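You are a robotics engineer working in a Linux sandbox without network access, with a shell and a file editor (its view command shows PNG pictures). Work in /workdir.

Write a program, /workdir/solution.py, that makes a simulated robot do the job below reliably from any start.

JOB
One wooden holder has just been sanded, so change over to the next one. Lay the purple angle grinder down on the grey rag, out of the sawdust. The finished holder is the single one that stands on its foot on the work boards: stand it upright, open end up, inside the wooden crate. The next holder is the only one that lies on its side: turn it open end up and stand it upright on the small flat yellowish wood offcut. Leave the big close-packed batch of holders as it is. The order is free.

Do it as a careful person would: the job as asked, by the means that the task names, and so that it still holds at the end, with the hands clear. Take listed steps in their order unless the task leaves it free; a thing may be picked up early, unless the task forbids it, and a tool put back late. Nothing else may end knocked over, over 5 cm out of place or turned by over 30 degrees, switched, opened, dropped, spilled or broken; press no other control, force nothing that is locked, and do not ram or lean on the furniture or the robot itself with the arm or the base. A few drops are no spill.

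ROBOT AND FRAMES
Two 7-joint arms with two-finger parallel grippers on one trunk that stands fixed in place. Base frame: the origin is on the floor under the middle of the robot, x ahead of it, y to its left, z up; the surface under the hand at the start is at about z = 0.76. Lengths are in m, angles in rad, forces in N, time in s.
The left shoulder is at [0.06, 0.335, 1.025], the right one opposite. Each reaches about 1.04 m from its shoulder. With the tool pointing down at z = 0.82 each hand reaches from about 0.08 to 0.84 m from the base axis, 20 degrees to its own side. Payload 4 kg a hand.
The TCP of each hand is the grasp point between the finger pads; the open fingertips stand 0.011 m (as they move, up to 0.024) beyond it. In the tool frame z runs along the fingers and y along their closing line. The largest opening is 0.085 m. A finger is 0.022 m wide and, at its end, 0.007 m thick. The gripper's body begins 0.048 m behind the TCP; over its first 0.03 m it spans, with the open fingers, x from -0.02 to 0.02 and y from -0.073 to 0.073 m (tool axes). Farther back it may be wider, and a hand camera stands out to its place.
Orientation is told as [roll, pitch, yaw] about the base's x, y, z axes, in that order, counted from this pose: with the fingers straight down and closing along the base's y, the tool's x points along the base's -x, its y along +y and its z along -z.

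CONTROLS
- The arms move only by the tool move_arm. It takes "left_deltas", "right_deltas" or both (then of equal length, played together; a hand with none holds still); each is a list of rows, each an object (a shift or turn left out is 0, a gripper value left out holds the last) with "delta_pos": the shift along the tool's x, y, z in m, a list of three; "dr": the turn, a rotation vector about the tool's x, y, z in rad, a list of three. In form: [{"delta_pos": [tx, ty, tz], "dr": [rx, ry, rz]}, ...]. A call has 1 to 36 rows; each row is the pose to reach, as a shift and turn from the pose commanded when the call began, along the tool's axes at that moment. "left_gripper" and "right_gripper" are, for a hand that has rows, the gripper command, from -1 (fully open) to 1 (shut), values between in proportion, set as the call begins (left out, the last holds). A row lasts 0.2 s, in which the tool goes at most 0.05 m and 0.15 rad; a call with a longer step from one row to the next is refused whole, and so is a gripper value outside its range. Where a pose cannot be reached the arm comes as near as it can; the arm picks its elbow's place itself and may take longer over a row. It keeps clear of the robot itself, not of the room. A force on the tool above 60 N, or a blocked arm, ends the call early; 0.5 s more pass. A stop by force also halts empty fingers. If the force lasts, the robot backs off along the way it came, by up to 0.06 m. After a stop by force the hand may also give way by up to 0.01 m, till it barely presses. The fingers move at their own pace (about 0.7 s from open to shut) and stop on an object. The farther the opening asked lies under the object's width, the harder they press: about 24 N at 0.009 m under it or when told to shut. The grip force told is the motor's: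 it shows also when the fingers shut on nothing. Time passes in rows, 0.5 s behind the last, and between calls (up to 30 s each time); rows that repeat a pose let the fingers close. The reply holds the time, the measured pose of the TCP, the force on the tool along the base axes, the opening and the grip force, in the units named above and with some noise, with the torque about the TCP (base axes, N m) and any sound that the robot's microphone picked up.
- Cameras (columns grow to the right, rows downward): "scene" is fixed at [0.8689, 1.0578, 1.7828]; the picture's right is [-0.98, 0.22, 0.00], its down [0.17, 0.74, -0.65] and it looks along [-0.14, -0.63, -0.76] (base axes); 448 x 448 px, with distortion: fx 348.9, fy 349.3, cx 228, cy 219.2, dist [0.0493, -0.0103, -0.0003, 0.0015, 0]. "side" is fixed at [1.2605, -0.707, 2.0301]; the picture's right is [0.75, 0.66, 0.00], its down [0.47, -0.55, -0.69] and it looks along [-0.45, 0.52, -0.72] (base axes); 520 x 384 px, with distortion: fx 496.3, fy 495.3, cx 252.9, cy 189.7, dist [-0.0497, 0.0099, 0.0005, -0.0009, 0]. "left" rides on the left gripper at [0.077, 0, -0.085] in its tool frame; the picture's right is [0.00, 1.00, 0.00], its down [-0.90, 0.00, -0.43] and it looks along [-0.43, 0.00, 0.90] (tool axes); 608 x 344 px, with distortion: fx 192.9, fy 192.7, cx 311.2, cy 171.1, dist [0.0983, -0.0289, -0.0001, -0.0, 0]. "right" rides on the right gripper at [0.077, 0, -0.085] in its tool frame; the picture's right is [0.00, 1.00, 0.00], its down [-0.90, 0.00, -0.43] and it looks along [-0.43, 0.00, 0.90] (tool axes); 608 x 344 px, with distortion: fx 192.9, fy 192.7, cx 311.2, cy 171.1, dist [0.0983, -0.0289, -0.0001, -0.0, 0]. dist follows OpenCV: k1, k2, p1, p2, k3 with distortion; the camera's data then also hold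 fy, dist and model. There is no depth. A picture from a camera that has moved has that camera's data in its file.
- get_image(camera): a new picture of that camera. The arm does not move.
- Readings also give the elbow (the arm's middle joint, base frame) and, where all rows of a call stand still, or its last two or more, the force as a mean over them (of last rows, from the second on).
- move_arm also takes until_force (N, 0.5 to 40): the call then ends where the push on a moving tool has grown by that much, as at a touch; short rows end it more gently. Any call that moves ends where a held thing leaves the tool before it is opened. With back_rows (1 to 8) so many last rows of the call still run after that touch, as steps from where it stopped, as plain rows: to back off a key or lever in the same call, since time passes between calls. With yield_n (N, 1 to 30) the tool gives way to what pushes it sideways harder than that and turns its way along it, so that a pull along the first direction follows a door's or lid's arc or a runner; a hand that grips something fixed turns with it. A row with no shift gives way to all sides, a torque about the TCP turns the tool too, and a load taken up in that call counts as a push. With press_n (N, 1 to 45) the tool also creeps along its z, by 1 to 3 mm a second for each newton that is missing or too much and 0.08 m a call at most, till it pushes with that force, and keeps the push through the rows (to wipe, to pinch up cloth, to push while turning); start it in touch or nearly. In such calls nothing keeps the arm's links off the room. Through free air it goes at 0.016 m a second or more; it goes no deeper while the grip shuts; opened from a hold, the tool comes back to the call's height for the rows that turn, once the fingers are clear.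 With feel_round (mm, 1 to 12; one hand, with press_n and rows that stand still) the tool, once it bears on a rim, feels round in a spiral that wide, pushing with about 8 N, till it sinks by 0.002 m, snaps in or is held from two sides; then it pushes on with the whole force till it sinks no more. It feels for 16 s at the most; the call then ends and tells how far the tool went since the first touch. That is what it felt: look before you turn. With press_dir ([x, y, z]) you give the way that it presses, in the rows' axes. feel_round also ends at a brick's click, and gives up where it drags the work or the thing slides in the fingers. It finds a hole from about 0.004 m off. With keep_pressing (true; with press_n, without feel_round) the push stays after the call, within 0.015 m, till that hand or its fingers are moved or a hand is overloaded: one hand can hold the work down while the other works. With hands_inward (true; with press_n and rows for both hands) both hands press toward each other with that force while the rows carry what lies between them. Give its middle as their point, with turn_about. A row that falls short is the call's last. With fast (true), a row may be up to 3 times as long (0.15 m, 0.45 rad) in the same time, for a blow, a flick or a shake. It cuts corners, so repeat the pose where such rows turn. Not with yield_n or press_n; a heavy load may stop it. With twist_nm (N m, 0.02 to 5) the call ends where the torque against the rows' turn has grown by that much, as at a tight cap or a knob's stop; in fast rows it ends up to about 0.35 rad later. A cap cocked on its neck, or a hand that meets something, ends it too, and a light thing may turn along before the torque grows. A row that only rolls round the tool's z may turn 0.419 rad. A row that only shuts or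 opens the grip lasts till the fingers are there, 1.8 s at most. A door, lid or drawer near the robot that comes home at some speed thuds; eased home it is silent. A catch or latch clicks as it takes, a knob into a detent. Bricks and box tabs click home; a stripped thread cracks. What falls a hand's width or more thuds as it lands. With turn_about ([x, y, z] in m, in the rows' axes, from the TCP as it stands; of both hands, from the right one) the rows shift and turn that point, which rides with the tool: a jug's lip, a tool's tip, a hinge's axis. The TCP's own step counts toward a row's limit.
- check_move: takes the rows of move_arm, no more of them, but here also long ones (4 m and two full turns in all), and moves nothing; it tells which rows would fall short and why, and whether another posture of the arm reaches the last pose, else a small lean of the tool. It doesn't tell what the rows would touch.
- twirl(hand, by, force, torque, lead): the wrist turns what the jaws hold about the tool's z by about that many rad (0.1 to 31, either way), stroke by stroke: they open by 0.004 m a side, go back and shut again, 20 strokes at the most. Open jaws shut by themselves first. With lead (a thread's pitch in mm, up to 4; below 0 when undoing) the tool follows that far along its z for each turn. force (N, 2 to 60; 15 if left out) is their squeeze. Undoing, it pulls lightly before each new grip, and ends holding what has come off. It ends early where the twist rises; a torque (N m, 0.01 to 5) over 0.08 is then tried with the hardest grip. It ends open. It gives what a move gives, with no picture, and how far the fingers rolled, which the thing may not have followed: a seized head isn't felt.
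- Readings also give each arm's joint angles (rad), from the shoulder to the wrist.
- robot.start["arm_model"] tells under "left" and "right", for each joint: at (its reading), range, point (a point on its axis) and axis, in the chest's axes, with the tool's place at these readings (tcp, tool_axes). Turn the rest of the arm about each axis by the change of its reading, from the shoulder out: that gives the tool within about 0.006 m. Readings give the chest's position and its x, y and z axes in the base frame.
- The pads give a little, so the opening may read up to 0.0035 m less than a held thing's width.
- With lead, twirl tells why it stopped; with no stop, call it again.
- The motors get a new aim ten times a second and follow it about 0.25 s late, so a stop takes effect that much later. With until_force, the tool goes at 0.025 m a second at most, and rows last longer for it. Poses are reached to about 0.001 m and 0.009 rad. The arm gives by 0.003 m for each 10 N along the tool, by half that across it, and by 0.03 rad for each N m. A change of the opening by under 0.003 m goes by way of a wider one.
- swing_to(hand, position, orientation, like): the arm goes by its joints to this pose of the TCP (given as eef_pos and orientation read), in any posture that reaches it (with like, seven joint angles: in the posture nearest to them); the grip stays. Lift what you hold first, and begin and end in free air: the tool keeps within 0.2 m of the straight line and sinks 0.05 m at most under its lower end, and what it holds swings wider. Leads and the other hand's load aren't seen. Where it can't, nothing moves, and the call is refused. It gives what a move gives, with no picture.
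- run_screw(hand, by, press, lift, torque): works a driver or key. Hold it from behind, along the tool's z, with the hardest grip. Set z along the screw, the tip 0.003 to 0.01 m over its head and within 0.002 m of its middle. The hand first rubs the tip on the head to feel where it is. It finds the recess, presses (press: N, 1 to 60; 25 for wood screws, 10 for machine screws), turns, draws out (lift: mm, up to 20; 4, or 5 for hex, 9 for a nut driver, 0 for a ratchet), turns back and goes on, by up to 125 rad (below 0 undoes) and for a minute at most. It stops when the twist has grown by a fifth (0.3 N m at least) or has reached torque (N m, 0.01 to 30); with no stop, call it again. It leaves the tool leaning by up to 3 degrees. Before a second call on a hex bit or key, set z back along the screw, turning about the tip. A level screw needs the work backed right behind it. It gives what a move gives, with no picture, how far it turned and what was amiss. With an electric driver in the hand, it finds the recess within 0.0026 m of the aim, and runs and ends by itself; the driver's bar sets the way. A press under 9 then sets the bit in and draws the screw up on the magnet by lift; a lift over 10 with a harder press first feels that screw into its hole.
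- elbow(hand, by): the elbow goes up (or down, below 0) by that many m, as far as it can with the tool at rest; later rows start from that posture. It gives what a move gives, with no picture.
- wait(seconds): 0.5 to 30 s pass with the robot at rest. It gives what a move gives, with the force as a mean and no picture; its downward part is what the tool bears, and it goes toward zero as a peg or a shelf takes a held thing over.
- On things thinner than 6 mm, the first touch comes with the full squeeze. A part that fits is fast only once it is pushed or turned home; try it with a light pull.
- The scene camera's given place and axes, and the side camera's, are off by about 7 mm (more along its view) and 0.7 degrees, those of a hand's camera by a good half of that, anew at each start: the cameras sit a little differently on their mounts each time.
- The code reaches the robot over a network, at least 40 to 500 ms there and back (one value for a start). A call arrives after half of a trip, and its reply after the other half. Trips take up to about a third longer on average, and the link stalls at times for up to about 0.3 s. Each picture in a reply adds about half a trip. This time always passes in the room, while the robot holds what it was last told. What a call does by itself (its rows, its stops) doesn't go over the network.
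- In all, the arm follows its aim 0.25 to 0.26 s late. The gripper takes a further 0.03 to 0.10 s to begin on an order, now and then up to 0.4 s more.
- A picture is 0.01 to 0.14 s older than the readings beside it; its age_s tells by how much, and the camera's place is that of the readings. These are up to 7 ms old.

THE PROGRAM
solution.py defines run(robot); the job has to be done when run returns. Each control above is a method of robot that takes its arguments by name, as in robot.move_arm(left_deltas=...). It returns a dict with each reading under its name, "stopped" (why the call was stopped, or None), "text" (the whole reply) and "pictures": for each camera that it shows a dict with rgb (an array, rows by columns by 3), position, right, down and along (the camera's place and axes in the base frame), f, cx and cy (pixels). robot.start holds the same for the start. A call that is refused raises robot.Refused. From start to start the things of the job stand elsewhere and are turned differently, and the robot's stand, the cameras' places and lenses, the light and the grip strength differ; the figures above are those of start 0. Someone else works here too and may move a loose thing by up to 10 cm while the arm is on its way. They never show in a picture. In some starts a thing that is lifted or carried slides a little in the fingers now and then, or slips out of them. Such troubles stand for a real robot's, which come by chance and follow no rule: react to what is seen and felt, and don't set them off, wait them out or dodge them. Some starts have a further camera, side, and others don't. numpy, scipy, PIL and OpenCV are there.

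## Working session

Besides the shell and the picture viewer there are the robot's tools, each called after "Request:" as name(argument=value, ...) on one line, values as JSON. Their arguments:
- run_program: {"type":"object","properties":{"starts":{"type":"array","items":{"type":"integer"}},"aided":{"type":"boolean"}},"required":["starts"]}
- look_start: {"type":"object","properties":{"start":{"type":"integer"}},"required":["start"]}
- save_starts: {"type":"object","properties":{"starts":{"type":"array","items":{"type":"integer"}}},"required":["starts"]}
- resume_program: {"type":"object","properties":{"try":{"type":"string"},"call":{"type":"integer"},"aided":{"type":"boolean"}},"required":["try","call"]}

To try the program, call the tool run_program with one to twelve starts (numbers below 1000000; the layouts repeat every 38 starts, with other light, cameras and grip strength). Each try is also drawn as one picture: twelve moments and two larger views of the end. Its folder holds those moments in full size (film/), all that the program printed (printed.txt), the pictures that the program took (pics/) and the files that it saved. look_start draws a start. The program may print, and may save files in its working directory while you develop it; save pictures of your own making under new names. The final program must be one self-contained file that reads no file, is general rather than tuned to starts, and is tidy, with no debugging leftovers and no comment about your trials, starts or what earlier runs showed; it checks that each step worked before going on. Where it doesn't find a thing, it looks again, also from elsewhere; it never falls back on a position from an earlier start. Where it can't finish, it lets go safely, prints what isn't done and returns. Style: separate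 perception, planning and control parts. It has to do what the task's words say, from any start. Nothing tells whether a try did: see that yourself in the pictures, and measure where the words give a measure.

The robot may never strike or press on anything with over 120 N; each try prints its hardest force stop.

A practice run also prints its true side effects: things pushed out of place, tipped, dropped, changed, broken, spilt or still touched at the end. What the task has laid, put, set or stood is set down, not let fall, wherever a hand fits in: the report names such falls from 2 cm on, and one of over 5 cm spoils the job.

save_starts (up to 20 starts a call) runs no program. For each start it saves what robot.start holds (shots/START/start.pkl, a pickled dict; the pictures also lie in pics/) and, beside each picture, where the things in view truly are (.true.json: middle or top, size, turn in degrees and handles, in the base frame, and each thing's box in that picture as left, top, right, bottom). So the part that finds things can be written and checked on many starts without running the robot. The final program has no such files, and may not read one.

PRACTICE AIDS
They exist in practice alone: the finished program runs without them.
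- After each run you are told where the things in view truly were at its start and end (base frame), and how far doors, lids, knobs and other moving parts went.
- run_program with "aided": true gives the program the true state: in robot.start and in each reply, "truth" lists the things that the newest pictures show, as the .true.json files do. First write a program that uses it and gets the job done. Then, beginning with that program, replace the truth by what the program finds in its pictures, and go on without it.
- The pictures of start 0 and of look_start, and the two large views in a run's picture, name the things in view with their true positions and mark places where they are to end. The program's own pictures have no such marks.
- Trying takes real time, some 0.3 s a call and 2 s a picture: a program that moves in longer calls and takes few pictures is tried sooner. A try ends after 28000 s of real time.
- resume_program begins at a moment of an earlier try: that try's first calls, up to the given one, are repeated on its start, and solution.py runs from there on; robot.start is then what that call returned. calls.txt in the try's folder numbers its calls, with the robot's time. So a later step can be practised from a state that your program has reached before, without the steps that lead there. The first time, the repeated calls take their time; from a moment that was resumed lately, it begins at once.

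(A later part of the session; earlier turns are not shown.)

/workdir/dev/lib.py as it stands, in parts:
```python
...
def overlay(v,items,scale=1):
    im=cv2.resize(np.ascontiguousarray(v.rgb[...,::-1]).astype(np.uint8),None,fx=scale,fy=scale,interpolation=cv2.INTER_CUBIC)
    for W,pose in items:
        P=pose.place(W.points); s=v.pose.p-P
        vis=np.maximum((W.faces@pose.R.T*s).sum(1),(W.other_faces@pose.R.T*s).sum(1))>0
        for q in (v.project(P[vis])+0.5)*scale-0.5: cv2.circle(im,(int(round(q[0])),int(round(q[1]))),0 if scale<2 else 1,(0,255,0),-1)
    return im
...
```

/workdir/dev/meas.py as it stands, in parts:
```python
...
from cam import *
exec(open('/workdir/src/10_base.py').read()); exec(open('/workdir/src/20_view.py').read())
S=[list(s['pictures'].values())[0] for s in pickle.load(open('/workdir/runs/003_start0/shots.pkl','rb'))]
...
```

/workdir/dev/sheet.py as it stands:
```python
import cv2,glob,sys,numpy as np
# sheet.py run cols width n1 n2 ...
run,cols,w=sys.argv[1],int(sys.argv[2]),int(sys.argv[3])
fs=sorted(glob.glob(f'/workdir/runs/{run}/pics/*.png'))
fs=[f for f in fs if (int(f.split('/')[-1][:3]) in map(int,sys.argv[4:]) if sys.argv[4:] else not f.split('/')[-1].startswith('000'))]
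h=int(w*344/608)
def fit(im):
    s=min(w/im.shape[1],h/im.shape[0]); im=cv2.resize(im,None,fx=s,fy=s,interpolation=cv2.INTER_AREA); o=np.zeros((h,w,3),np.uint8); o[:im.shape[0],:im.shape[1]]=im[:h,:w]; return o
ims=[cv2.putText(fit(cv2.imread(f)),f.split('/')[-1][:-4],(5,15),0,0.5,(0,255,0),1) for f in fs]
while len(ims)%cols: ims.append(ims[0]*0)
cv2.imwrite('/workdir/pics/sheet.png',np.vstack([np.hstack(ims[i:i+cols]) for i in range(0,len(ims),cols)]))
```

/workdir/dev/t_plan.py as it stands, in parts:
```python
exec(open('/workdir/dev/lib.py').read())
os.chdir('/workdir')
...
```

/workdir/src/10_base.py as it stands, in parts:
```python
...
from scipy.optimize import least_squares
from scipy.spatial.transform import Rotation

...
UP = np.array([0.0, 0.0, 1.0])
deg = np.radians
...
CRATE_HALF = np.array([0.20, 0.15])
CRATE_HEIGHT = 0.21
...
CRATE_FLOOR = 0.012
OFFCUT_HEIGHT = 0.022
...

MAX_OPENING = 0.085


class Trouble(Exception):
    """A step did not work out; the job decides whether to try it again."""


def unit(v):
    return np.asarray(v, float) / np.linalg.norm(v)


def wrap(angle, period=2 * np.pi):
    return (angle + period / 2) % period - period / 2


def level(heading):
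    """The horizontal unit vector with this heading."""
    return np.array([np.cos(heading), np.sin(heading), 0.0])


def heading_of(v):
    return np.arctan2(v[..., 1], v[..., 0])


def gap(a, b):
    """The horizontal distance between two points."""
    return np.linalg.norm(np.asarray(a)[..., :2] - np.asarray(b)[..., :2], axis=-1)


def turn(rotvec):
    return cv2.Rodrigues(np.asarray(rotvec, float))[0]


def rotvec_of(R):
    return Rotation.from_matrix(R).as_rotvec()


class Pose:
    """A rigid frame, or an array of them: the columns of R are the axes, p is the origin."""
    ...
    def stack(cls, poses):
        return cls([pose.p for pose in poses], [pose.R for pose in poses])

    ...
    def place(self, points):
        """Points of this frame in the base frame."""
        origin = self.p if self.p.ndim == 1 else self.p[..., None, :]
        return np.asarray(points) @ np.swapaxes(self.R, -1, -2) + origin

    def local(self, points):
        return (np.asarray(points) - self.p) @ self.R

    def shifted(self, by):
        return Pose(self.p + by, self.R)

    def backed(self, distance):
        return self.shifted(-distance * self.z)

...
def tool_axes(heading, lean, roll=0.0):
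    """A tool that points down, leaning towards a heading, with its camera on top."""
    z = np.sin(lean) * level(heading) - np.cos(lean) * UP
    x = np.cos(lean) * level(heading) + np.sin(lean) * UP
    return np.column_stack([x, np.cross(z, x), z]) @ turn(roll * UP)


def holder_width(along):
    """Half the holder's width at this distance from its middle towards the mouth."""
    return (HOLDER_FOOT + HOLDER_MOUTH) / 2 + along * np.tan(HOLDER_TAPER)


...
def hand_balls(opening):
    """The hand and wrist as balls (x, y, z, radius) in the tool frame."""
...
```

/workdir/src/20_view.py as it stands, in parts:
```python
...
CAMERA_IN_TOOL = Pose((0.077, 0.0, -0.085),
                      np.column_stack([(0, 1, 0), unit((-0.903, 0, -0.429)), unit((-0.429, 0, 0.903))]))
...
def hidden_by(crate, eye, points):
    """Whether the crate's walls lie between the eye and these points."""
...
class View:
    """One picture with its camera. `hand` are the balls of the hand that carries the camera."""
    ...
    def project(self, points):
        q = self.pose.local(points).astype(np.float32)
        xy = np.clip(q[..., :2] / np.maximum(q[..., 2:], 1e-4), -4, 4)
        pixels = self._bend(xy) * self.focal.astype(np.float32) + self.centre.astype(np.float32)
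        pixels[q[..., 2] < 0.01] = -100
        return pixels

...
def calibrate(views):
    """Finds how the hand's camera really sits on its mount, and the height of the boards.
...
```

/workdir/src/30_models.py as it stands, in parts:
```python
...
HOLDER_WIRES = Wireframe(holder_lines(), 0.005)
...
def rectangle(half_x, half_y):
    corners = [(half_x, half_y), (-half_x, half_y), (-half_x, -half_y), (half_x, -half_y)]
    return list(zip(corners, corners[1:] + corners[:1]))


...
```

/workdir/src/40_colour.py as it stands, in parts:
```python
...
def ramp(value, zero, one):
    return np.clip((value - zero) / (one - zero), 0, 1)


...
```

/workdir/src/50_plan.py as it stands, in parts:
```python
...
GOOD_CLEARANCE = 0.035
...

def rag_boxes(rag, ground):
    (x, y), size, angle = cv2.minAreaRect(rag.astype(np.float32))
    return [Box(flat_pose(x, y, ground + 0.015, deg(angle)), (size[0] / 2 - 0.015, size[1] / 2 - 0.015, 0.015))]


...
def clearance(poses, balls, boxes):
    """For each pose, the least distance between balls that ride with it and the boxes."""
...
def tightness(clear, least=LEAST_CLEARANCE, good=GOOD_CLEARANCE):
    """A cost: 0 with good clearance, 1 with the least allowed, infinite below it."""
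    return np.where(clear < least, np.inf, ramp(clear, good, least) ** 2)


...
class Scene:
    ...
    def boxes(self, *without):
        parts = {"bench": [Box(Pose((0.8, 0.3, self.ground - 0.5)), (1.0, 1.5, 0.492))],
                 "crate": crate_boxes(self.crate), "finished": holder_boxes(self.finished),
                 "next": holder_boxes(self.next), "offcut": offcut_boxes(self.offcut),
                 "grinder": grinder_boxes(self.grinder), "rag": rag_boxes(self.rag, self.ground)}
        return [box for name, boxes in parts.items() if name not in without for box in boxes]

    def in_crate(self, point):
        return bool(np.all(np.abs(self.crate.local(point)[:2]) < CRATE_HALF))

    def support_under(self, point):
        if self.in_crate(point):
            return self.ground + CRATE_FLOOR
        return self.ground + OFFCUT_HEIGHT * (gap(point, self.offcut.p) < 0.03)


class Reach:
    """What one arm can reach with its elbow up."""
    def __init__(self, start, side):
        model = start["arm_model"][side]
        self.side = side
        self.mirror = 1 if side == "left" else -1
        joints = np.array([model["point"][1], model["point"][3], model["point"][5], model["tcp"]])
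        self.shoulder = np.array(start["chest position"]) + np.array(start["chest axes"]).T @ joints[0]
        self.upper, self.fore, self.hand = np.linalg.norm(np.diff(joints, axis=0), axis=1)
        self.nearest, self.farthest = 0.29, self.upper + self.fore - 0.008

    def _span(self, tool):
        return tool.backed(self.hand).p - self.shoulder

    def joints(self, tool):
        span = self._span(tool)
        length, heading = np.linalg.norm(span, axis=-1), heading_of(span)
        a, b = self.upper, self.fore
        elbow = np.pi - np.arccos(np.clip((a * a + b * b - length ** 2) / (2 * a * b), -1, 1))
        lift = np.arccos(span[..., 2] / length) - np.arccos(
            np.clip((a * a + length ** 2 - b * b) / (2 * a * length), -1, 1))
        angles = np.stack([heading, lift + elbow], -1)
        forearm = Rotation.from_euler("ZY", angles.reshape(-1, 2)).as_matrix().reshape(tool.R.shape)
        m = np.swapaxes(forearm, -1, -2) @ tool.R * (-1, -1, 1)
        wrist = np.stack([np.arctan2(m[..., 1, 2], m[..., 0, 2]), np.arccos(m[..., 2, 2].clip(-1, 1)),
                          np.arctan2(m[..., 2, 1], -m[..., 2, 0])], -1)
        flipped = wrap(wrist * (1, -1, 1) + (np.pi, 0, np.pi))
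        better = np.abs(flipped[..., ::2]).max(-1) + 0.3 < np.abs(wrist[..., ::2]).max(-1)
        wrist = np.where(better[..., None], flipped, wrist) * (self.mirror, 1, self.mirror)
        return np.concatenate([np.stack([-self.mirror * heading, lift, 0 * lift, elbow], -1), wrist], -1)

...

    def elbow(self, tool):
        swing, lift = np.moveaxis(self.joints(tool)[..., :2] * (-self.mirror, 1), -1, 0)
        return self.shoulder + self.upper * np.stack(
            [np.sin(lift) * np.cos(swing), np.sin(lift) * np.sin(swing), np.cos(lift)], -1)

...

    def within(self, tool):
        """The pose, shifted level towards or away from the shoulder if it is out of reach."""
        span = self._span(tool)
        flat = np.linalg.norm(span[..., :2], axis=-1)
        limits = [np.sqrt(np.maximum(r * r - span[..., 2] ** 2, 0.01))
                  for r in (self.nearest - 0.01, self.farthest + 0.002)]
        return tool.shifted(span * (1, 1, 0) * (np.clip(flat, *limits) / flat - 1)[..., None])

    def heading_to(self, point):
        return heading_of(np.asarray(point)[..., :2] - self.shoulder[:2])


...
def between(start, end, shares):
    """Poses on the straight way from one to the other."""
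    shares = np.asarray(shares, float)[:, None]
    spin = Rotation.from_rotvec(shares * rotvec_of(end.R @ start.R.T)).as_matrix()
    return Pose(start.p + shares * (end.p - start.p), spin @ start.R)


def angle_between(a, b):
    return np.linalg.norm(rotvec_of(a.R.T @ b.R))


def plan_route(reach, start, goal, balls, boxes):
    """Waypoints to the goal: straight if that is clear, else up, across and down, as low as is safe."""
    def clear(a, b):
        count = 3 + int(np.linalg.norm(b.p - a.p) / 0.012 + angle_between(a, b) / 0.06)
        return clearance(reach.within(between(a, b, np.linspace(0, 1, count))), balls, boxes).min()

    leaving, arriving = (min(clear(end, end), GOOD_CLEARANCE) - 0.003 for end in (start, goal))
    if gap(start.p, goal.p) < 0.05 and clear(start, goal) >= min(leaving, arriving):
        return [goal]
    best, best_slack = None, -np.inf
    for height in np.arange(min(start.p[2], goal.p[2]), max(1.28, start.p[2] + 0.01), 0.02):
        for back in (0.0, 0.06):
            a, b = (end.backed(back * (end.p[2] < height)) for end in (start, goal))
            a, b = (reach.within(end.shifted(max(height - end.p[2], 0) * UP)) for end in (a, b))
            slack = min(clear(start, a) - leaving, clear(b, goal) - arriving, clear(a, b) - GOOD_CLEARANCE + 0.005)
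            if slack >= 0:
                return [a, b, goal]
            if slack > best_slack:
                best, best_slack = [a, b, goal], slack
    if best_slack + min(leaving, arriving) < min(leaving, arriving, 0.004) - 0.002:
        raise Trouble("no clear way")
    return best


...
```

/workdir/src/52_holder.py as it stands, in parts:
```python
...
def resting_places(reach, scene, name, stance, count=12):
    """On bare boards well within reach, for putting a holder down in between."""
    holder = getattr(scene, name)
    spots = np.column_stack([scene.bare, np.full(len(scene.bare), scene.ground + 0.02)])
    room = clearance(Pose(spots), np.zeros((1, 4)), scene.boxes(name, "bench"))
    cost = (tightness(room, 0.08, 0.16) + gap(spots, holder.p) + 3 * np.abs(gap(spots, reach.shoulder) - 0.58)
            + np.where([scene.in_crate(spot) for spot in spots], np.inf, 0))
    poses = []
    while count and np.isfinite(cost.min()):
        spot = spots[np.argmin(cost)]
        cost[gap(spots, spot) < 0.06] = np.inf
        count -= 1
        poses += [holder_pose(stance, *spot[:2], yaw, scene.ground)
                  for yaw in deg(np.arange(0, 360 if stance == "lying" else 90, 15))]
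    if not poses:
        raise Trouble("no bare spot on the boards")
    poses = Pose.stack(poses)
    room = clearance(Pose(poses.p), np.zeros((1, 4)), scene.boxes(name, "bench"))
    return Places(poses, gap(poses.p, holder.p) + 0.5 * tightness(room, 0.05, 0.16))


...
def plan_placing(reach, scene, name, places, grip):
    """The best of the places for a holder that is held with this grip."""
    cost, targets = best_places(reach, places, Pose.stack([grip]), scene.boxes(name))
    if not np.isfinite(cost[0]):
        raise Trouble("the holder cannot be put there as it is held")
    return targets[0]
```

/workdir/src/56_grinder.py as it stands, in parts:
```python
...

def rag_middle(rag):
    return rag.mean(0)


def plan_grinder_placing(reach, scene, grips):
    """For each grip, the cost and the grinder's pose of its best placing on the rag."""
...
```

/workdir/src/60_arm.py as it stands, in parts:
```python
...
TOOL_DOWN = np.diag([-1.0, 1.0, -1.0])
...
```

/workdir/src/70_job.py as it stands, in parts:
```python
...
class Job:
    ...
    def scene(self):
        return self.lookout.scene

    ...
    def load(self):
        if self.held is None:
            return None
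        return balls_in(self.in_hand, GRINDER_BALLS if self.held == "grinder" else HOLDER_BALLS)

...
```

View /workdir/runs/010_start1/film.png

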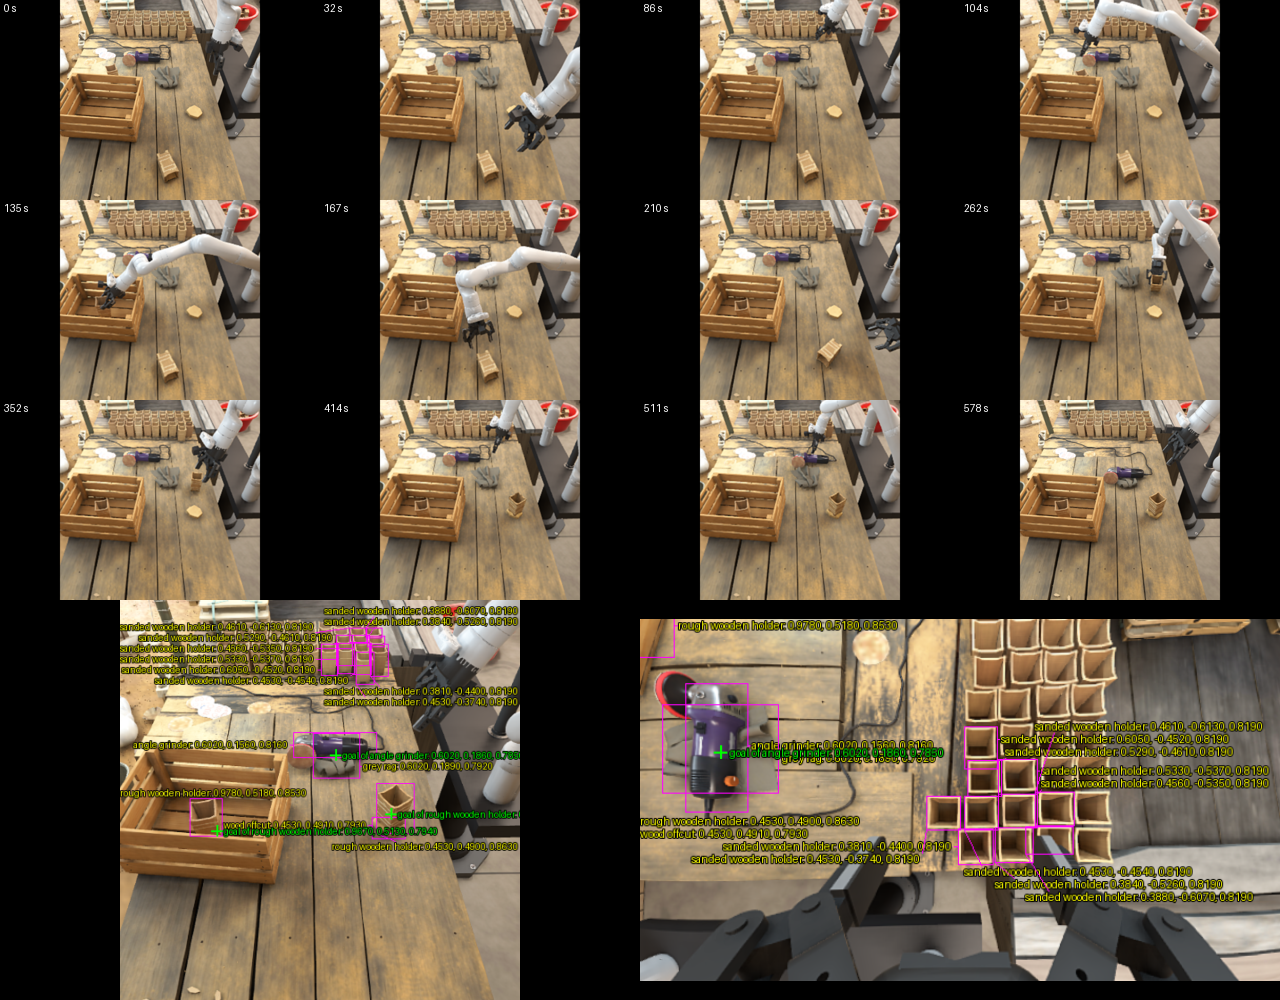

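```bash
cd /workdir; cat >> dev/lib.py <<'E'
class Log:
    def __init__(self,run):
        f=f'/workdir/runs/{run}/log.pkl'; D=pickle.load(open(f,'rb')); self.start=D['start']; self.log=D['log']; self.run=run
        self.pics=[i for i,(n,k,r) in enumerate(self.log,1) if n=='get_image']
        c=f+'.cal'
        if os.path.exists(c): p,R,self.z=pickle.load(open(c,'rb')); self.M=Pose(p,R)
        else:
            self.M=Pose(); self.M,self.z=calibrate([self.view(i) for i in self.pics[:8]]); pickle.dump((self.M.p,self.M.R,self.z),open(c,'wb'))
    def reading(self,i):
        for n,k,r in self.log[:i][::-1]:
            if isinstance(r,dict) and 'left_eef_pos' in r: return r
    def tool(self,i):
        r=self.reading(i); return Pose(r['left_eef_pos'],Rotation.from_euler('xyz',r['left_orientation']).as_matrix()@TOOL_DOWN)
    def picture(self,i): return self.log[i-1][2]['pictures']['left']
    def view(self,i,**k):
        v=View(self.picture(i),hand_balls(self.reading(i)['left_width']),**k); v.pose=v.given@self.M; return v
    def truth(self,i): return self.log[i-1][2].get('truth') or []
def sheet(ims,cols,f='/workdir/pics/sheet.png'):
    ims=list(ims)
    while len(ims)%cols: ims.append(ims[0]*0)
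    cv2.imwrite(f,np.vstack([np.hstack(ims[i:i+cols]) for i in range(0,len(ims),cols)]))
E
python3 dev/sheet.py 010_start1 3 608 >/dev/null; cat > /tmp/t.py <<'E'
exec(open('/workdir/dev/lib.py').read())
L=Log('010_start1'); print(L.start['arm_model']['left']['range'])
sheet([cv2.putText(overlay(L.view(i),[]),str(i),(5,15),0,0.5,(0,255,0),1) for i in (56,61,67,89,93,117,120,178,186)],3)
for i in (56,61,67,89,93): print(i,[t for t in L.truth(i) if t['name'].startswith('rough')])
E
python3 /tmp/t.py
```

```text
[[-3.05433, 3.05433], [-2.19911, 2.19911], [-3.05433, 3.05433], [0.03491, 2.53073], [-3.05433, 3.05433], [-2.04204, 2.04204], [-3.05433, 3.05433]]
56 [{'name': 'rough wooden holder', 'centre': [0.908, 0.241, 0.869], 'size': [0.07, 0.07, 0.118], 'yaw': 25.0, 'tilt': 0, 'foot_top_z': [0.81, 0.928]}, {'name': 'rough wooden holder', 'centre': [0.635, 0.82, 0.814], 'size': [0.07, 0.07, 0.118], 'yaw': -160.0, 'tilt': 87, 'foot_top_z': [0.776, 0.852]}]
61 [{'name': 'rough wooden holder', 'centre': [0.906, 0.499, 1.107], 'size': [0.07, 0.07, 0.118], 'yaw': 12.0, 'tilt': 1, 'foot_top_z': [1.048, 1.167]}, {'name': 'rough wooden holder', 'centre': [0.635, 0.82, 0.814], 'size': [0.07, 0.07, 0.118], 'yaw': -160.0, 'tilt': 87, 'foot_top_z': [0.776, 0.852]}]
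67 [{'name': 'rough wooden holder', 'centre': [0.974, 0.512, 0.884], 'size': [0.07, 0.07, 0.118], 'yaw': 11.0, 'tilt': 2, 'foot_top_z': [0.824, 0.944]}, {'name': 'rough wooden holder', 'centre': [0.635, 0.82, 0.814], 'size': [0.07, 0.07, 0.118], 'yaw': -160.0, 'tilt': 87, 'foot_top_z': [0.776, 0.852]}]
89 [{'name': 'rough wooden holder', 'centre': [0.978, 0.518, 0.853], 'size': [0.07, 0.07, 0.118], 'yaw': 12.0, 'tilt': 0, 'foot_top_z': [0.794, 0.912]}, {'name': 'rough wooden holder', 'centre': [0.637, 0.821, 0.844], 'size': [0.07, 0.07, 0.118], 'yaw': -160.0, 'tilt': 87, 'foot_top_z': [0.806, 0.882]}]
93 [{'name': 'rough wooden holder', 'centre': [0.978, 0.518, 0.853], 'size': [0.07, 0.07, 0.118], 'yaw': 12.0, 'tilt': 0, 'foot_top_z': [0.794, 0.912]}, {'name': 'rough wooden holder', 'centre': [0.52, 0.756, 0.845], 'size': [0.07, 0.07, 0.118], 'yaw': 135.0, 'tilt': 84, 'foot_top_z': [0.803, 0.886]}]
```

View /workdir/pics/sheet.png

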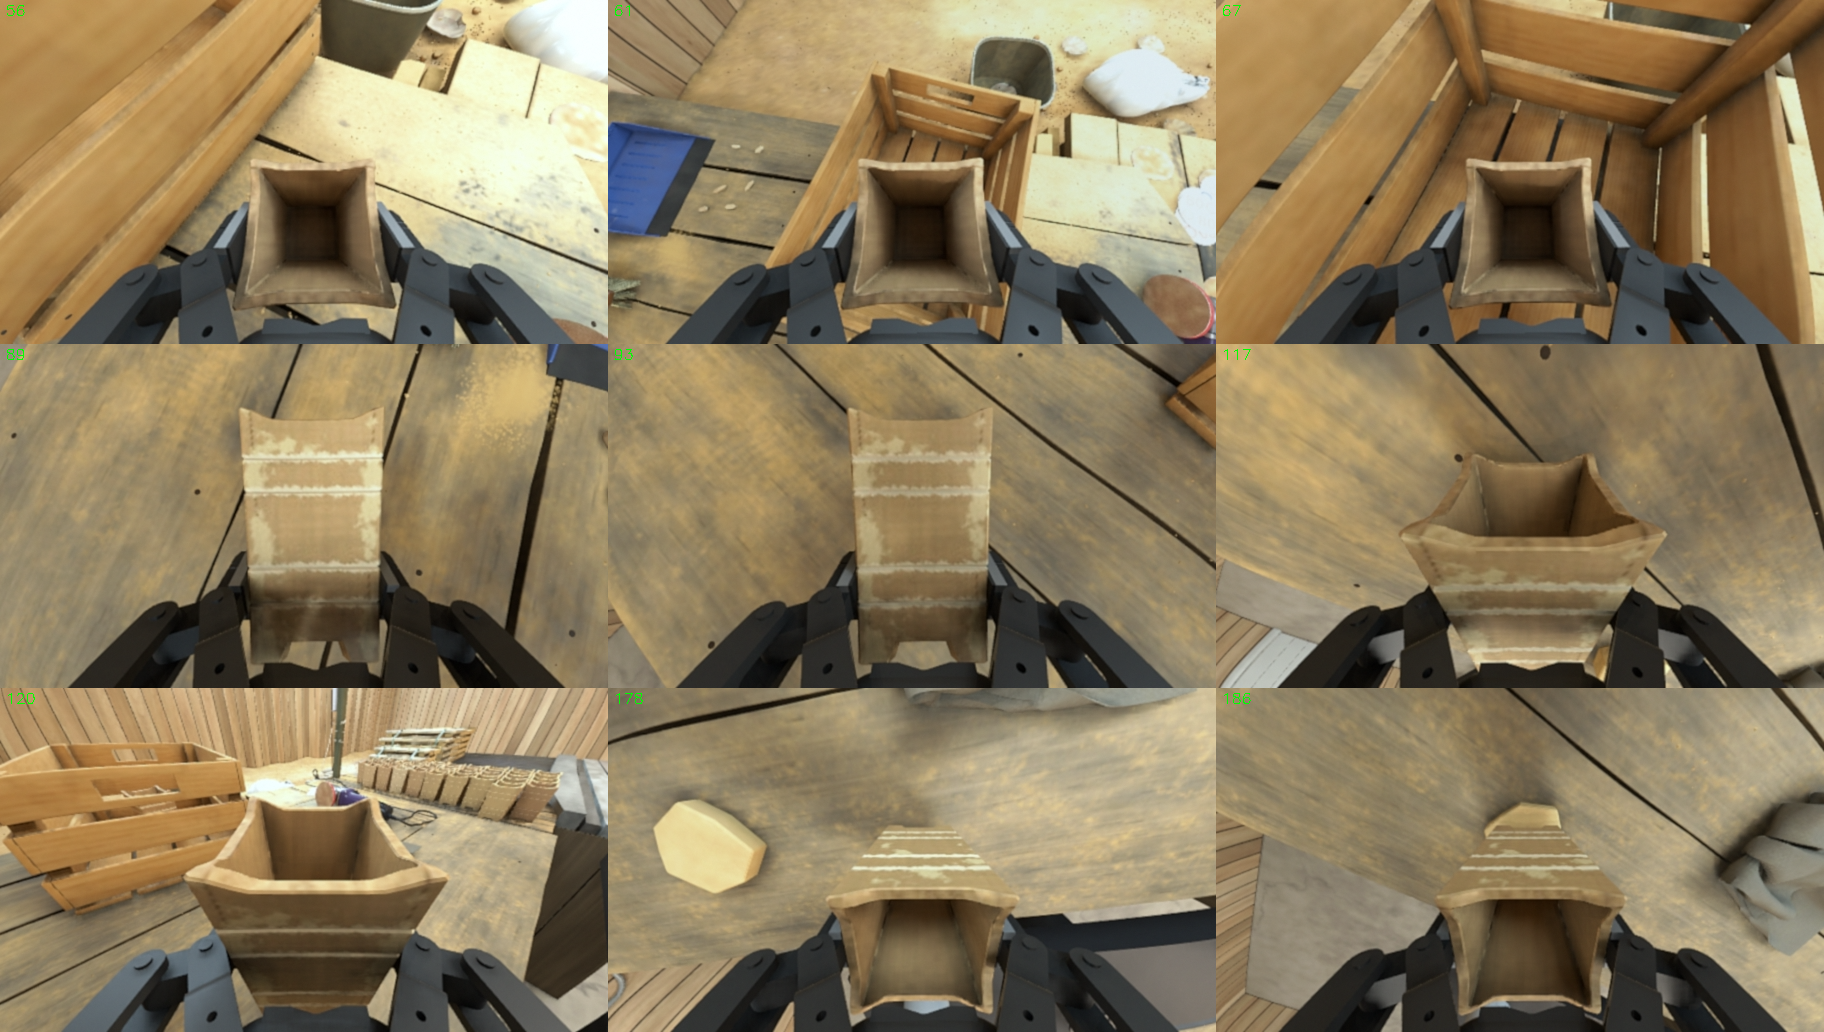

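```bash
cd /workdir; python3 - <<'E'
s=open('src/10_base.py').read()
s=s.replace('''def unit(v):''','''class NoPlan(Trouble):
    """A step cannot be done as things stand."""


def unit(v):''',1)
s=s.replace('''def holder_width(along):''','''def in_crate(crate, points):
    return np.all(np.abs(crate.local(points)[..., :2]) < CRATE_HALF, -1)


def holder_width(along):''',1)
s=s.replace('''MAX_OPENING = 0.085
''','''MAX_OPENING = 0.085

NAMES = {"finished": "finished holder", "next": "next holder", "grinder": "grinder", "crate": "crate",
         "offcut": "offcut"}
''')
open('src/10_base.py','w').write(s)

s=open('src/50_plan.py').read()
s=s.replace('''    def in_crate(self, point):
        return bool(np.all(np.abs(self.crate.local(point)[:2]) < CRATE_HALF))

    def support_under(self, point):
        if self.in_crate(point):
            return self.ground + CRATE_FLOOR
        return self.ground + OFFCUT_HEIGHT * (gap(point, self.offcut.p) < 0.03)

''','')
s=s.replace('''        return [box for name, boxes in parts.items() if name not in without for box in boxes]

''','''        return [box for name, boxes in parts.items() if name not in without for box in boxes]

''')
a=s.index("    def joints(self, tool):"); b=s.index("    def elbow(self, tool):")
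s=s[:a]+'''    def joints(self, tool, like=None):
        """The joint angles; of the wrist's two postures, the less wound one, or the one nearer to `like`."""
        span = self._span(tool)
        length, heading = np.linalg.norm(span, axis=-1), heading_of(span)
        a, b = self.upper, self.fore
        elbow = np.pi - np.arccos(np.clip((a * a + b * b - length ** 2) / (2 * a * b), -1, 1))
        lift = np.arccos(span[..., 2] / length) - np.arccos(
            np.clip((a * a + length ** 2 - b * b) / (2 * a * length), -1, 1))
        angles = np.stack([heading, lift + elbow], -1)
        forearm = Rotation.from_euler("ZY", angles.reshape(-1, 2)).as_matrix().reshape(tool.R.shape)
        m = np.swapaxes(forearm, -1, -2) @ tool.R * (-1, -1, 1)
        wrist = np.stack([self.mirror * np.arctan2(m[..., 1, 2], m[..., 0, 2]), np.arccos(m[..., 2, 2].clip(-1, 1)),
                          self.mirror * np.arctan2(m[..., 2, 1], -m[..., 2, 0])], -1)
        flipped = wrap(wrist * (1, -1, 1) + (np.pi, 0, np.pi))
        if like is None:
            flip = np.abs(flipped[..., ::2]).max(-1) + 1.0 < np.abs(wrist[..., ::2]).max(-1)
        else:
            wrist, flipped = (like[4:] + wrap(angles - like[4:]) for angles in (wrist, flipped))
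            flip = np.abs(flipped - like[4:]).sum(-1) < np.abs(wrist - like[4:]).sum(-1)
        return np.concatenate([np.stack([-self.mirror * heading, lift, 0 * lift, elbow], -1),
                               np.where(flip[..., None], flipped, wrist)], -1)

    def tools(self, joints):
        """The tool's poses at rows of joint angles."""
        heading, lift, elbow = -self.mirror * joints[:, 0], joints[:, 1], joints[:, 3]
        upper, fore = (Rotation.from_euler("ZY", np.column_stack([heading, pitch])) for pitch in (lift, lift + elbow))
        R = (fore * Rotation.from_euler("ZYZ", joints[:, 4:] * (self.mirror, 1, self.mirror))).as_matrix() * (-1, -1, 1)
        return Pose(self.shoulder + upper.apply(self.upper * UP) + fore.apply(self.fore * UP), R).backed(-self.hand)

    def way(self, start, goal, like):
        """Close-set poses from start to goal: straight, or joint by joint where the wrist would wind up."""
        count = 3 + int(np.linalg.norm(goal.p - start.p) / 0.012 + angle_between(start, goal) / 0.06)
        straight = self.within(between(start, goal, np.linspace(0, 1, count)))
        first, last = self.joints(start, like), self.joints(goal)
        joints = self.joints(straight, (first + last) / 2)
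        if np.abs(np.diff(np.vstack([first, joints, last]), axis=0)).max() < 0.25 and np.abs(joints[:, 5]).max() < 2.0:
            return straight
        return self.tools(np.linspace(first, last, 3 + int(np.abs(last - first).sum() / 0.05)))

    def cost(self, tool):
        """How awkward a pose is; infinite if it is out of reach."""
        length, q = np.linalg.norm(self._span(tool), axis=-1), self.joints(tool)
        roll, bend = np.abs(q[..., 4::2]).max(-1), np.abs(q[..., 5])
        cost = (0.5 * ramp(length, self.farthest - 0.03, self.farthest) ** 2 + ramp(length, 0.40, self.nearest) ** 2
                + 0.08 * roll + ramp(roll, 1.9, 2.7) + ramp(bend, 1.6, 1.95) + 0.4 * ramp(q[..., 5], 0.4, 0.0)
                + ramp(np.abs(q[..., 0]), 1.2, 2.0))
        able = (length > self.nearest) & (length < self.farthest) & (roll < 2.7) & (bend < 1.95)
        return np.where(able, cost, np.inf)

'''+s[b:]
a=s.index("def plan_route(")
s=s[:a]+'''def plan_route(reach, start, like, goal, balls, boxes):
    """Legs to the goal, each an array of close-set poses: up, across and down, as low as is safe."""
    def straight(a, b):
        return reach.within(between(a, b, np.linspace(0, 1, 3 + int(np.linalg.norm(b.p - a.p) / 0.012))))

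    def room(leg):
        return clearance(leg, balls, boxes).min()

    leaving, arriving = (min(room(end), GOOD_CLEARANCE) - 0.003 for end in (start, goal))
    direct = reach.way(start, goal, like)
    if np.linalg.norm(direct.p - start.p, axis=1).max() < 0.06 and room(direct) >= min(leaving, arriving):
        return [direct]
    best, best_slack = None, -np.inf
    for height in np.arange(min(start.p[2], goal.p[2]), max(1.30, start.p[2] + 0.01), 0.02):
        for back in (0.0, 0.06):
            a, b = (end.backed(back * (end.p[2] < height)) for end in (start, goal))
            a, b = (reach.within(end.shifted(max(height - end.p[2], 0) * UP)) for end in (a, b))
            legs = [straight(start, a), reach.way(a, b, like), straight(b, goal)]
            slack = min(room(legs[0]) - leaving, room(legs[1]) - GOOD_CLEARANCE + 0.005, room(legs[2]) - arriving)
            if slack >= 0:
                return legs
            if slack > best_slack:
                best, best_slack = legs, slack
    if best_slack < min(0.002 - min(leaving, arriving), -0.002):
        raise Trouble("no clear way")
    return best


def out_of_sight(tools, points, balls, crate):
    """For each tool pose, the share of the points that its camera cannot see past the hand, its load and the crate."""
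    cameras = tools @ CAMERA_IN_TOOL
    rays = (points - cameras.p[:, None]) @ cameras.R
    hidden = (np.abs(rays[..., 0]) > 1.3 * rays[..., 2]) | (np.abs(rays[..., 1]) > 0.8 * rays[..., 2])
    rays /= np.linalg.norm(rays, axis=-1, keepdims=True)
    for centre, radius in zip(CAMERA_IN_TOOL.local(balls[:, :3]), balls[:, 3] + 0.008):
        if centre[2] > 0.02:
            hidden |= rays @ centre > np.sqrt(max(centre @ centre - radius ** 2, 0))
    if crate is not None:
        hidden |= [hidden_by(crate, eye, points) for eye in cameras.p]
    return hidden.mean(1)


def outline_points(scene, name):
    """Some points round a thing that a picture of it should show."""
    if name == "crate":
        return scene.crate.place([(*corner, CRATE_HEIGHT + 0.001) for corner, _ in rectangle(*CRATE_HALF)]
                                 + [(*np.add(*side) / 2, CRATE_HEIGHT + 0.001) for side in rectangle(*CRATE_HALF)])
    middle = np.r_[rag_middle(scene.rag), scene.ground] if name == "rag" else getattr(scene, name).p
    radius = 0.11 if name in ("rag", "grinder") else 0.045
    return middle + radius * np.array([level(a) for a in np.arange(8) * np.pi / 4]) + 0.02 * UP


def plan_viewpoints(reach, like, scene, name, distance, count, balls):
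    """Tool poses from which the camera has a thing in plain view, from well apart."""
    points = outline_points(scene, name)
    target = points.mean(0)
    options = []
    for side, slant, raised in itertools.product(deg(np.arange(-80, 81, 20)), deg((0, 15, 30, 45)), deg((15, 0))):
        heading = reach.heading_to(target) + side
        axes = tool_axes(heading, slant + raised)
        eye = target - distance * (np.sin(slant) * level(heading) - np.cos(slant) * UP)
        options.append(Pose(eye - axes @ CAMERA_IN_TOOL.p, axes))
    tools = reach.within(Pose.stack(options), 0.03)
    eyes, joints = (tools @ CAMERA_IN_TOOL).p, reach.joints(tools)
    cost = (reach.cost(tools) + tightness(clearance(tools, balls, scene.boxes()), 0.03, 0.06)
            + 4 * out_of_sight(tools, points, balls, scene.crate))
    chosen = []
    while len(chosen) < count and np.isfinite(cost.min()):
        best = np.argmin(cost + 0.15 * np.abs(joints - like).sum(1))
        chosen.append(tools[best])
        like, cost = joints[best], cost + 3 * ramp(np.linalg.norm(eyes - eyes[best], axis=1), 0.7 * distance, 0)
    return chosen


def plan_glance(reach, scene, name, tool, balls, boxes):
    """A pose near the tool's, turned alike, from which the camera sees a support past the held thing."""
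    forward = unit((tool.z + tool.R[:, 0]) * (1, 1, 0))
    heights = (0.23, 0.28) if name == "crate" else (0.04, 0.08, 0.13)
    shifts = np.array([-back * forward + side * np.cross(UP, forward) + up * UP for back, side, up in
                       itertools.product((0, 0.05, 0.1, 0.16, 0.22), (0, 0.06, -0.06, 0.12, -0.12), heights)])
    tools = Pose(tool.p + shifts, tool.R)
    cost = (reach.cost(tools) + tightness(clearance(tools, balls, boxes), 0.02, 0.05)
            + 5 * out_of_sight(tools, outline_points(scene, name), balls, scene.crate)
            + 5 * np.linalg.norm(shifts, axis=1))
    if not np.isfinite(cost.min()):
        raise Trouble(f"no place to look at the {NAMES[name]} from")
    return tools[np.argmin(cost)]
'''
s=s.replace('''    def within(self, tool):
        """The pose, shifted level towards or away from the shoulder if it is out of reach."""''','''    def within(self, tool, margin=0.0):
        """The pose, shifted level towards or away from the shoulder if it is out of reach."""''')
s=s.replace("(self.nearest - 0.01, self.farthest + 0.002)","(self.nearest - 0.01 + margin, self.farthest + 0.002 - margin)")
s=s.replace('''def rag_boxes(rag, ground):''','''def rag_middle(rag):
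    return rag.mean(0)


def rag_boxes(rag, ground):''')
open('src/50_plan.py','w').write(s)

s=open('src/56_grinder.py').read()
s=s.replace('''def rag_middle(rag):
    return rag.mean(0)


''','').replace("raise Trouble","raise NoPlan")
open('src/56_grinder.py','w').write(s)
s=open('src/52_holder.py').read()
s=s.replace("np.where([scene.in_crate(spot) for spot in spots], np.inf, 0)","np.where(in_crate(scene.crate, spots), np.inf, 0)").replace("raise Trouble","raise NoPlan").replace('raise NoPlan("the holder cannot be put','raise Trouble("the holder cannot be put')
open('src/52_holder.py','w').write(s)
s=open('src/54_crate.py').read().replace("raise Trouble","raise NoPlan"); open('src/54_crate.py','w').write(s)
E
cat > src/60_arm.py <<'E'


# =============================================================================
# Control
# =============================================================================

TOOL_DOWN = np.diag([-1.0, 1.0, -1.0])
ROW_SHIFT, ROW_TURN = 0.030, 0.10
CALL_ROWS = 22          # few enough that a call turns the tool by less than half a turn
SWING_HEIGHT = 1.18


class Arm:
    """One arm with its gripper and camera, and its latest readings."""

    def __init__(self, robot, side):
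        self.robot, self.side = robot, side
        self.reach = Reach(robot.start, side)
        self.home = Pose((0.45, 0.46 * self.reach.mirror, 1.20), tool_axes(0.0, deg(30)))
        self.mount = Pose()
        self._read(robot.start)

    def _read(self, reply):
        def reading(name):
            return np.array(reply[f"{self.side}_{name}"], float)

        axes = Rotation.from_euler("xyz", reading("orientation")).as_matrix() @ TOOL_DOWN
        self.pose, self.joints = Pose(reading("eef_pos"), axes), reading("joint angles")
        self.force = reading("mean force" if f"{self.side}_mean force" in reply else "force")
        self.width = float(reading("width"))
        self.stopped = reply.get("stopped")

    def _command(self, control, **arguments):
        try:
            self._read(control(**arguments))
        except self.robot.Refused as refusal:
            raise Trouble(f"the robot refused: {refusal}") from refusal

    def _rows(self, poses):
        return {f"{self.side}_deltas": [{"delta_pos": self.pose.local(pose.p).tolist(),
                                         "dr": rotvec_of(self.pose.R.T @ pose.R).tolist()} for pose in poses]}

    def _straight(self, goal):
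        return self.reach.within(between(self.pose, goal, np.linspace(0, 1, 40)))

    @staticmethod
    def _calls(leg, pace):
        """The leg cut into calls, each an array of poses for rows that ease in and out."""
        spins = Rotation.from_matrix(leg.R)
        sizes = np.maximum(np.linalg.norm(np.diff(leg.p, axis=0), axis=1) / ROW_SHIFT,
                           (spins[1:] * spins[:-1].inv()).magnitude() / ROW_TURN) / pace
        progress = np.r_[0, np.cumsum(sizes + 1e-6)]
        calls = int(np.ceil(progress[-1] / CALL_ROWS))
        rows = np.arange(int(np.ceil(progress[-1] / calls)) + 2)
        speeds = np.minimum(1, np.minimum(rows + 1, len(rows) - rows) / 2.5)
        for call in range(calls):
            at = np.minimum((call + np.cumsum(speeds) / speeds.sum()) / calls, 1) * progress[-1]
            yield Pose(np.transpose([np.interp(at, progress, v) for v in leg.p.T]),
                       Slerp(progress, spins)(at).as_matrix())

    def _run(self, leg, pace):
        for poses in self._calls(leg, pace):
            self._command(self.robot.move_arm, **self._rows(poses))
            if self.stopped:
                raise Trouble(f"the arm was stopped: {self.stopped}")
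            if np.linalg.norm(self.pose.p - poses[-1].p) > 0.025 or angle_between(self.pose, poses[-1]) > 0.2:
                raise Trouble("the arm fell short")

    def move(self, goal, pace=1.0):
        self._run(self._straight(goal), pace)

    def shift(self, by, pace=1.0):
        self.move(self.pose.shifted(by), pace)

    def feel_towards(self, goal, force, pace=0.2):
        """Creeps to the goal; tells whether a touch of that force ended the move."""
        for poses in self._calls(self._straight(goal), pace):
            self._command(self.robot.move_arm, until_force=force, **self._rows(poses))
            if self.stopped:
                return True
        return False

    def can_follow(self, legs):
        poses = [leg[int(i)] for leg in legs for i in np.linspace(0, len(leg) - 1, 3 + min(len(leg) // 8, 9))[1:]]
        try:
            reply = self.robot.check_move(**self._rows(poses[:36]))
        except self.robot.Refused:
            return False
        return not any("fall short" in key for key in reply)

    def swing(self, goal):
        """Goes by its joints into the posture with the elbow up. Both ends must be high above the bench."""
        self._command(self.robot.swing_to, hand=self.side, position=goal.p.tolist(),
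                      orientation=Rotation.from_matrix(goal.R @ TOOL_DOWN).as_euler("xyz").tolist(),
                      like=self.reach.joints(goal).tolist())
        if self.stopped:
            raise Trouble(f"the arm was stopped: {self.stopped}")

    def high(self, pose):
        return self.reach.within(pose.shifted(max(SWING_HEIGHT - pose.p[2], 0) * UP), 0.03)

    def travel(self, goal, balls, boxes, then=None, pace=1.0):
        """Goes to the goal clear of the boxes, in a posture from which the pose `then` can be reached."""
        onward = [] if then is None else [between(goal, then, (0, 0.5, 1))]
        for fresh_start in (None, self.high(goal), self.home, self.high(goal)):
            if fresh_start is not None:
                self._rise(balls, boxes, pace)
                try:
                    self.swing(fresh_start)
                except Trouble:
                    continue
            route = plan_route(self.reach, self.pose, self.joints, goal, balls, boxes)
            if self.can_follow(route + onward):
                return self._follow(route, pace)
        raise Trouble("the arm cannot get there")

    def _rise(self, balls, boxes, pace):
        ways = [[self._straight(clear), self.reach.within(between(clear, self.high(clear), np.linspace(0, 1, 20)))]
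                for clear in (self.pose, self.pose.backed(0.06))]
        self._follow(max(ways, key=lambda legs: min(0.02, *(clearance(leg, balls, boxes).min() for leg in legs))), pace)

    def _follow(self, legs, pace):
        for leg in legs:
            if np.linalg.norm(leg.p - self.pose.p, axis=1).max() > 0.002 or angle_between(leg[-1], self.pose) > 0.015:
                self._run(leg, pace)

    def open_to(self, opening):
        """Sets the fingers; 0 shuts them on whatever is between them."""
        self._command(self.robot.move_arm, **self._rows([self.pose] * 5),
                      **{f"{self.side}_gripper": 1 - 2 * min(opening / MAX_OPENING, 1.0)})

    def sink(self, by):
        """Goes a small step down and stays there a moment, for a steady reading of the force."""
        self._command(self.robot.move_arm, **self._rows([self.pose.shifted(-by * UP)] * 4))

    def look(self, load=None):
        """A view from the hand's camera; `load` are the balls of a held thing that hides part of it."""
        picture = self.robot.get_image(camera=self.side)["pictures"][self.side]
        balls = hand_balls(self.width)
        view = View(picture, balls if load is None else np.vstack([balls, load]))
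        view.pose = view.given @ self.mount
        return view
E
sed -i 's/from scipy.spatial.transform import Rotation/from scipy.spatial.transform import Rotation, Slerp/' src/10_base.py
cat > /tmp/t.py <<'E'
exec(open('/workdir/dev/lib.py').read())
L=Log('010_start1')
def true_held(L,i):
    tool=L.tool(i); T=[t for t in L.truth(i) if t['name'].startswith('rough')]; t=min(T,key=lambda t:np.linalg.norm(t['centre']-tool.p))
    y=tool.R[:,1]; best=None
    for a in deg(np.arange(-180,180,0.5)):
        R=tool.R@turn([0,a,0]); tilt=np.degrees(np.arccos(R[2,2]))
        e=abs(tilt-t['tilt'])+(0 if t['tilt']<30 else 30*abs(wrap(heading_of(R[:,2])-deg(t['yaw']-90)))) 
        if best is None or e<best[0]: best=(e,R)
    return Pose(t['centre'],best[1])
ims=[]
for i in (56,89,120,178):
    v=L.view(i); P=true_held(L,i); im=overlay(v,[(HOLDER_WIRES,P)],2)
    for z,c in ((-0.046,(0,0,255)),(-0.038,(255,0,0))):
        w=holder_width(z)-0.005
        for q in v.project(P.place([(a*w,b*w,z) for a in(-1,1) for b in (-1,1)])): cv2.circle(im,tuple(((q+0.5)*2-0.5).round().astype(int).tolist()),2,c,-1)
    ims.append(im[:,330:930])
sheet(ims,4)
E
python3 /tmp/t.py
```

```text
(no output)
```

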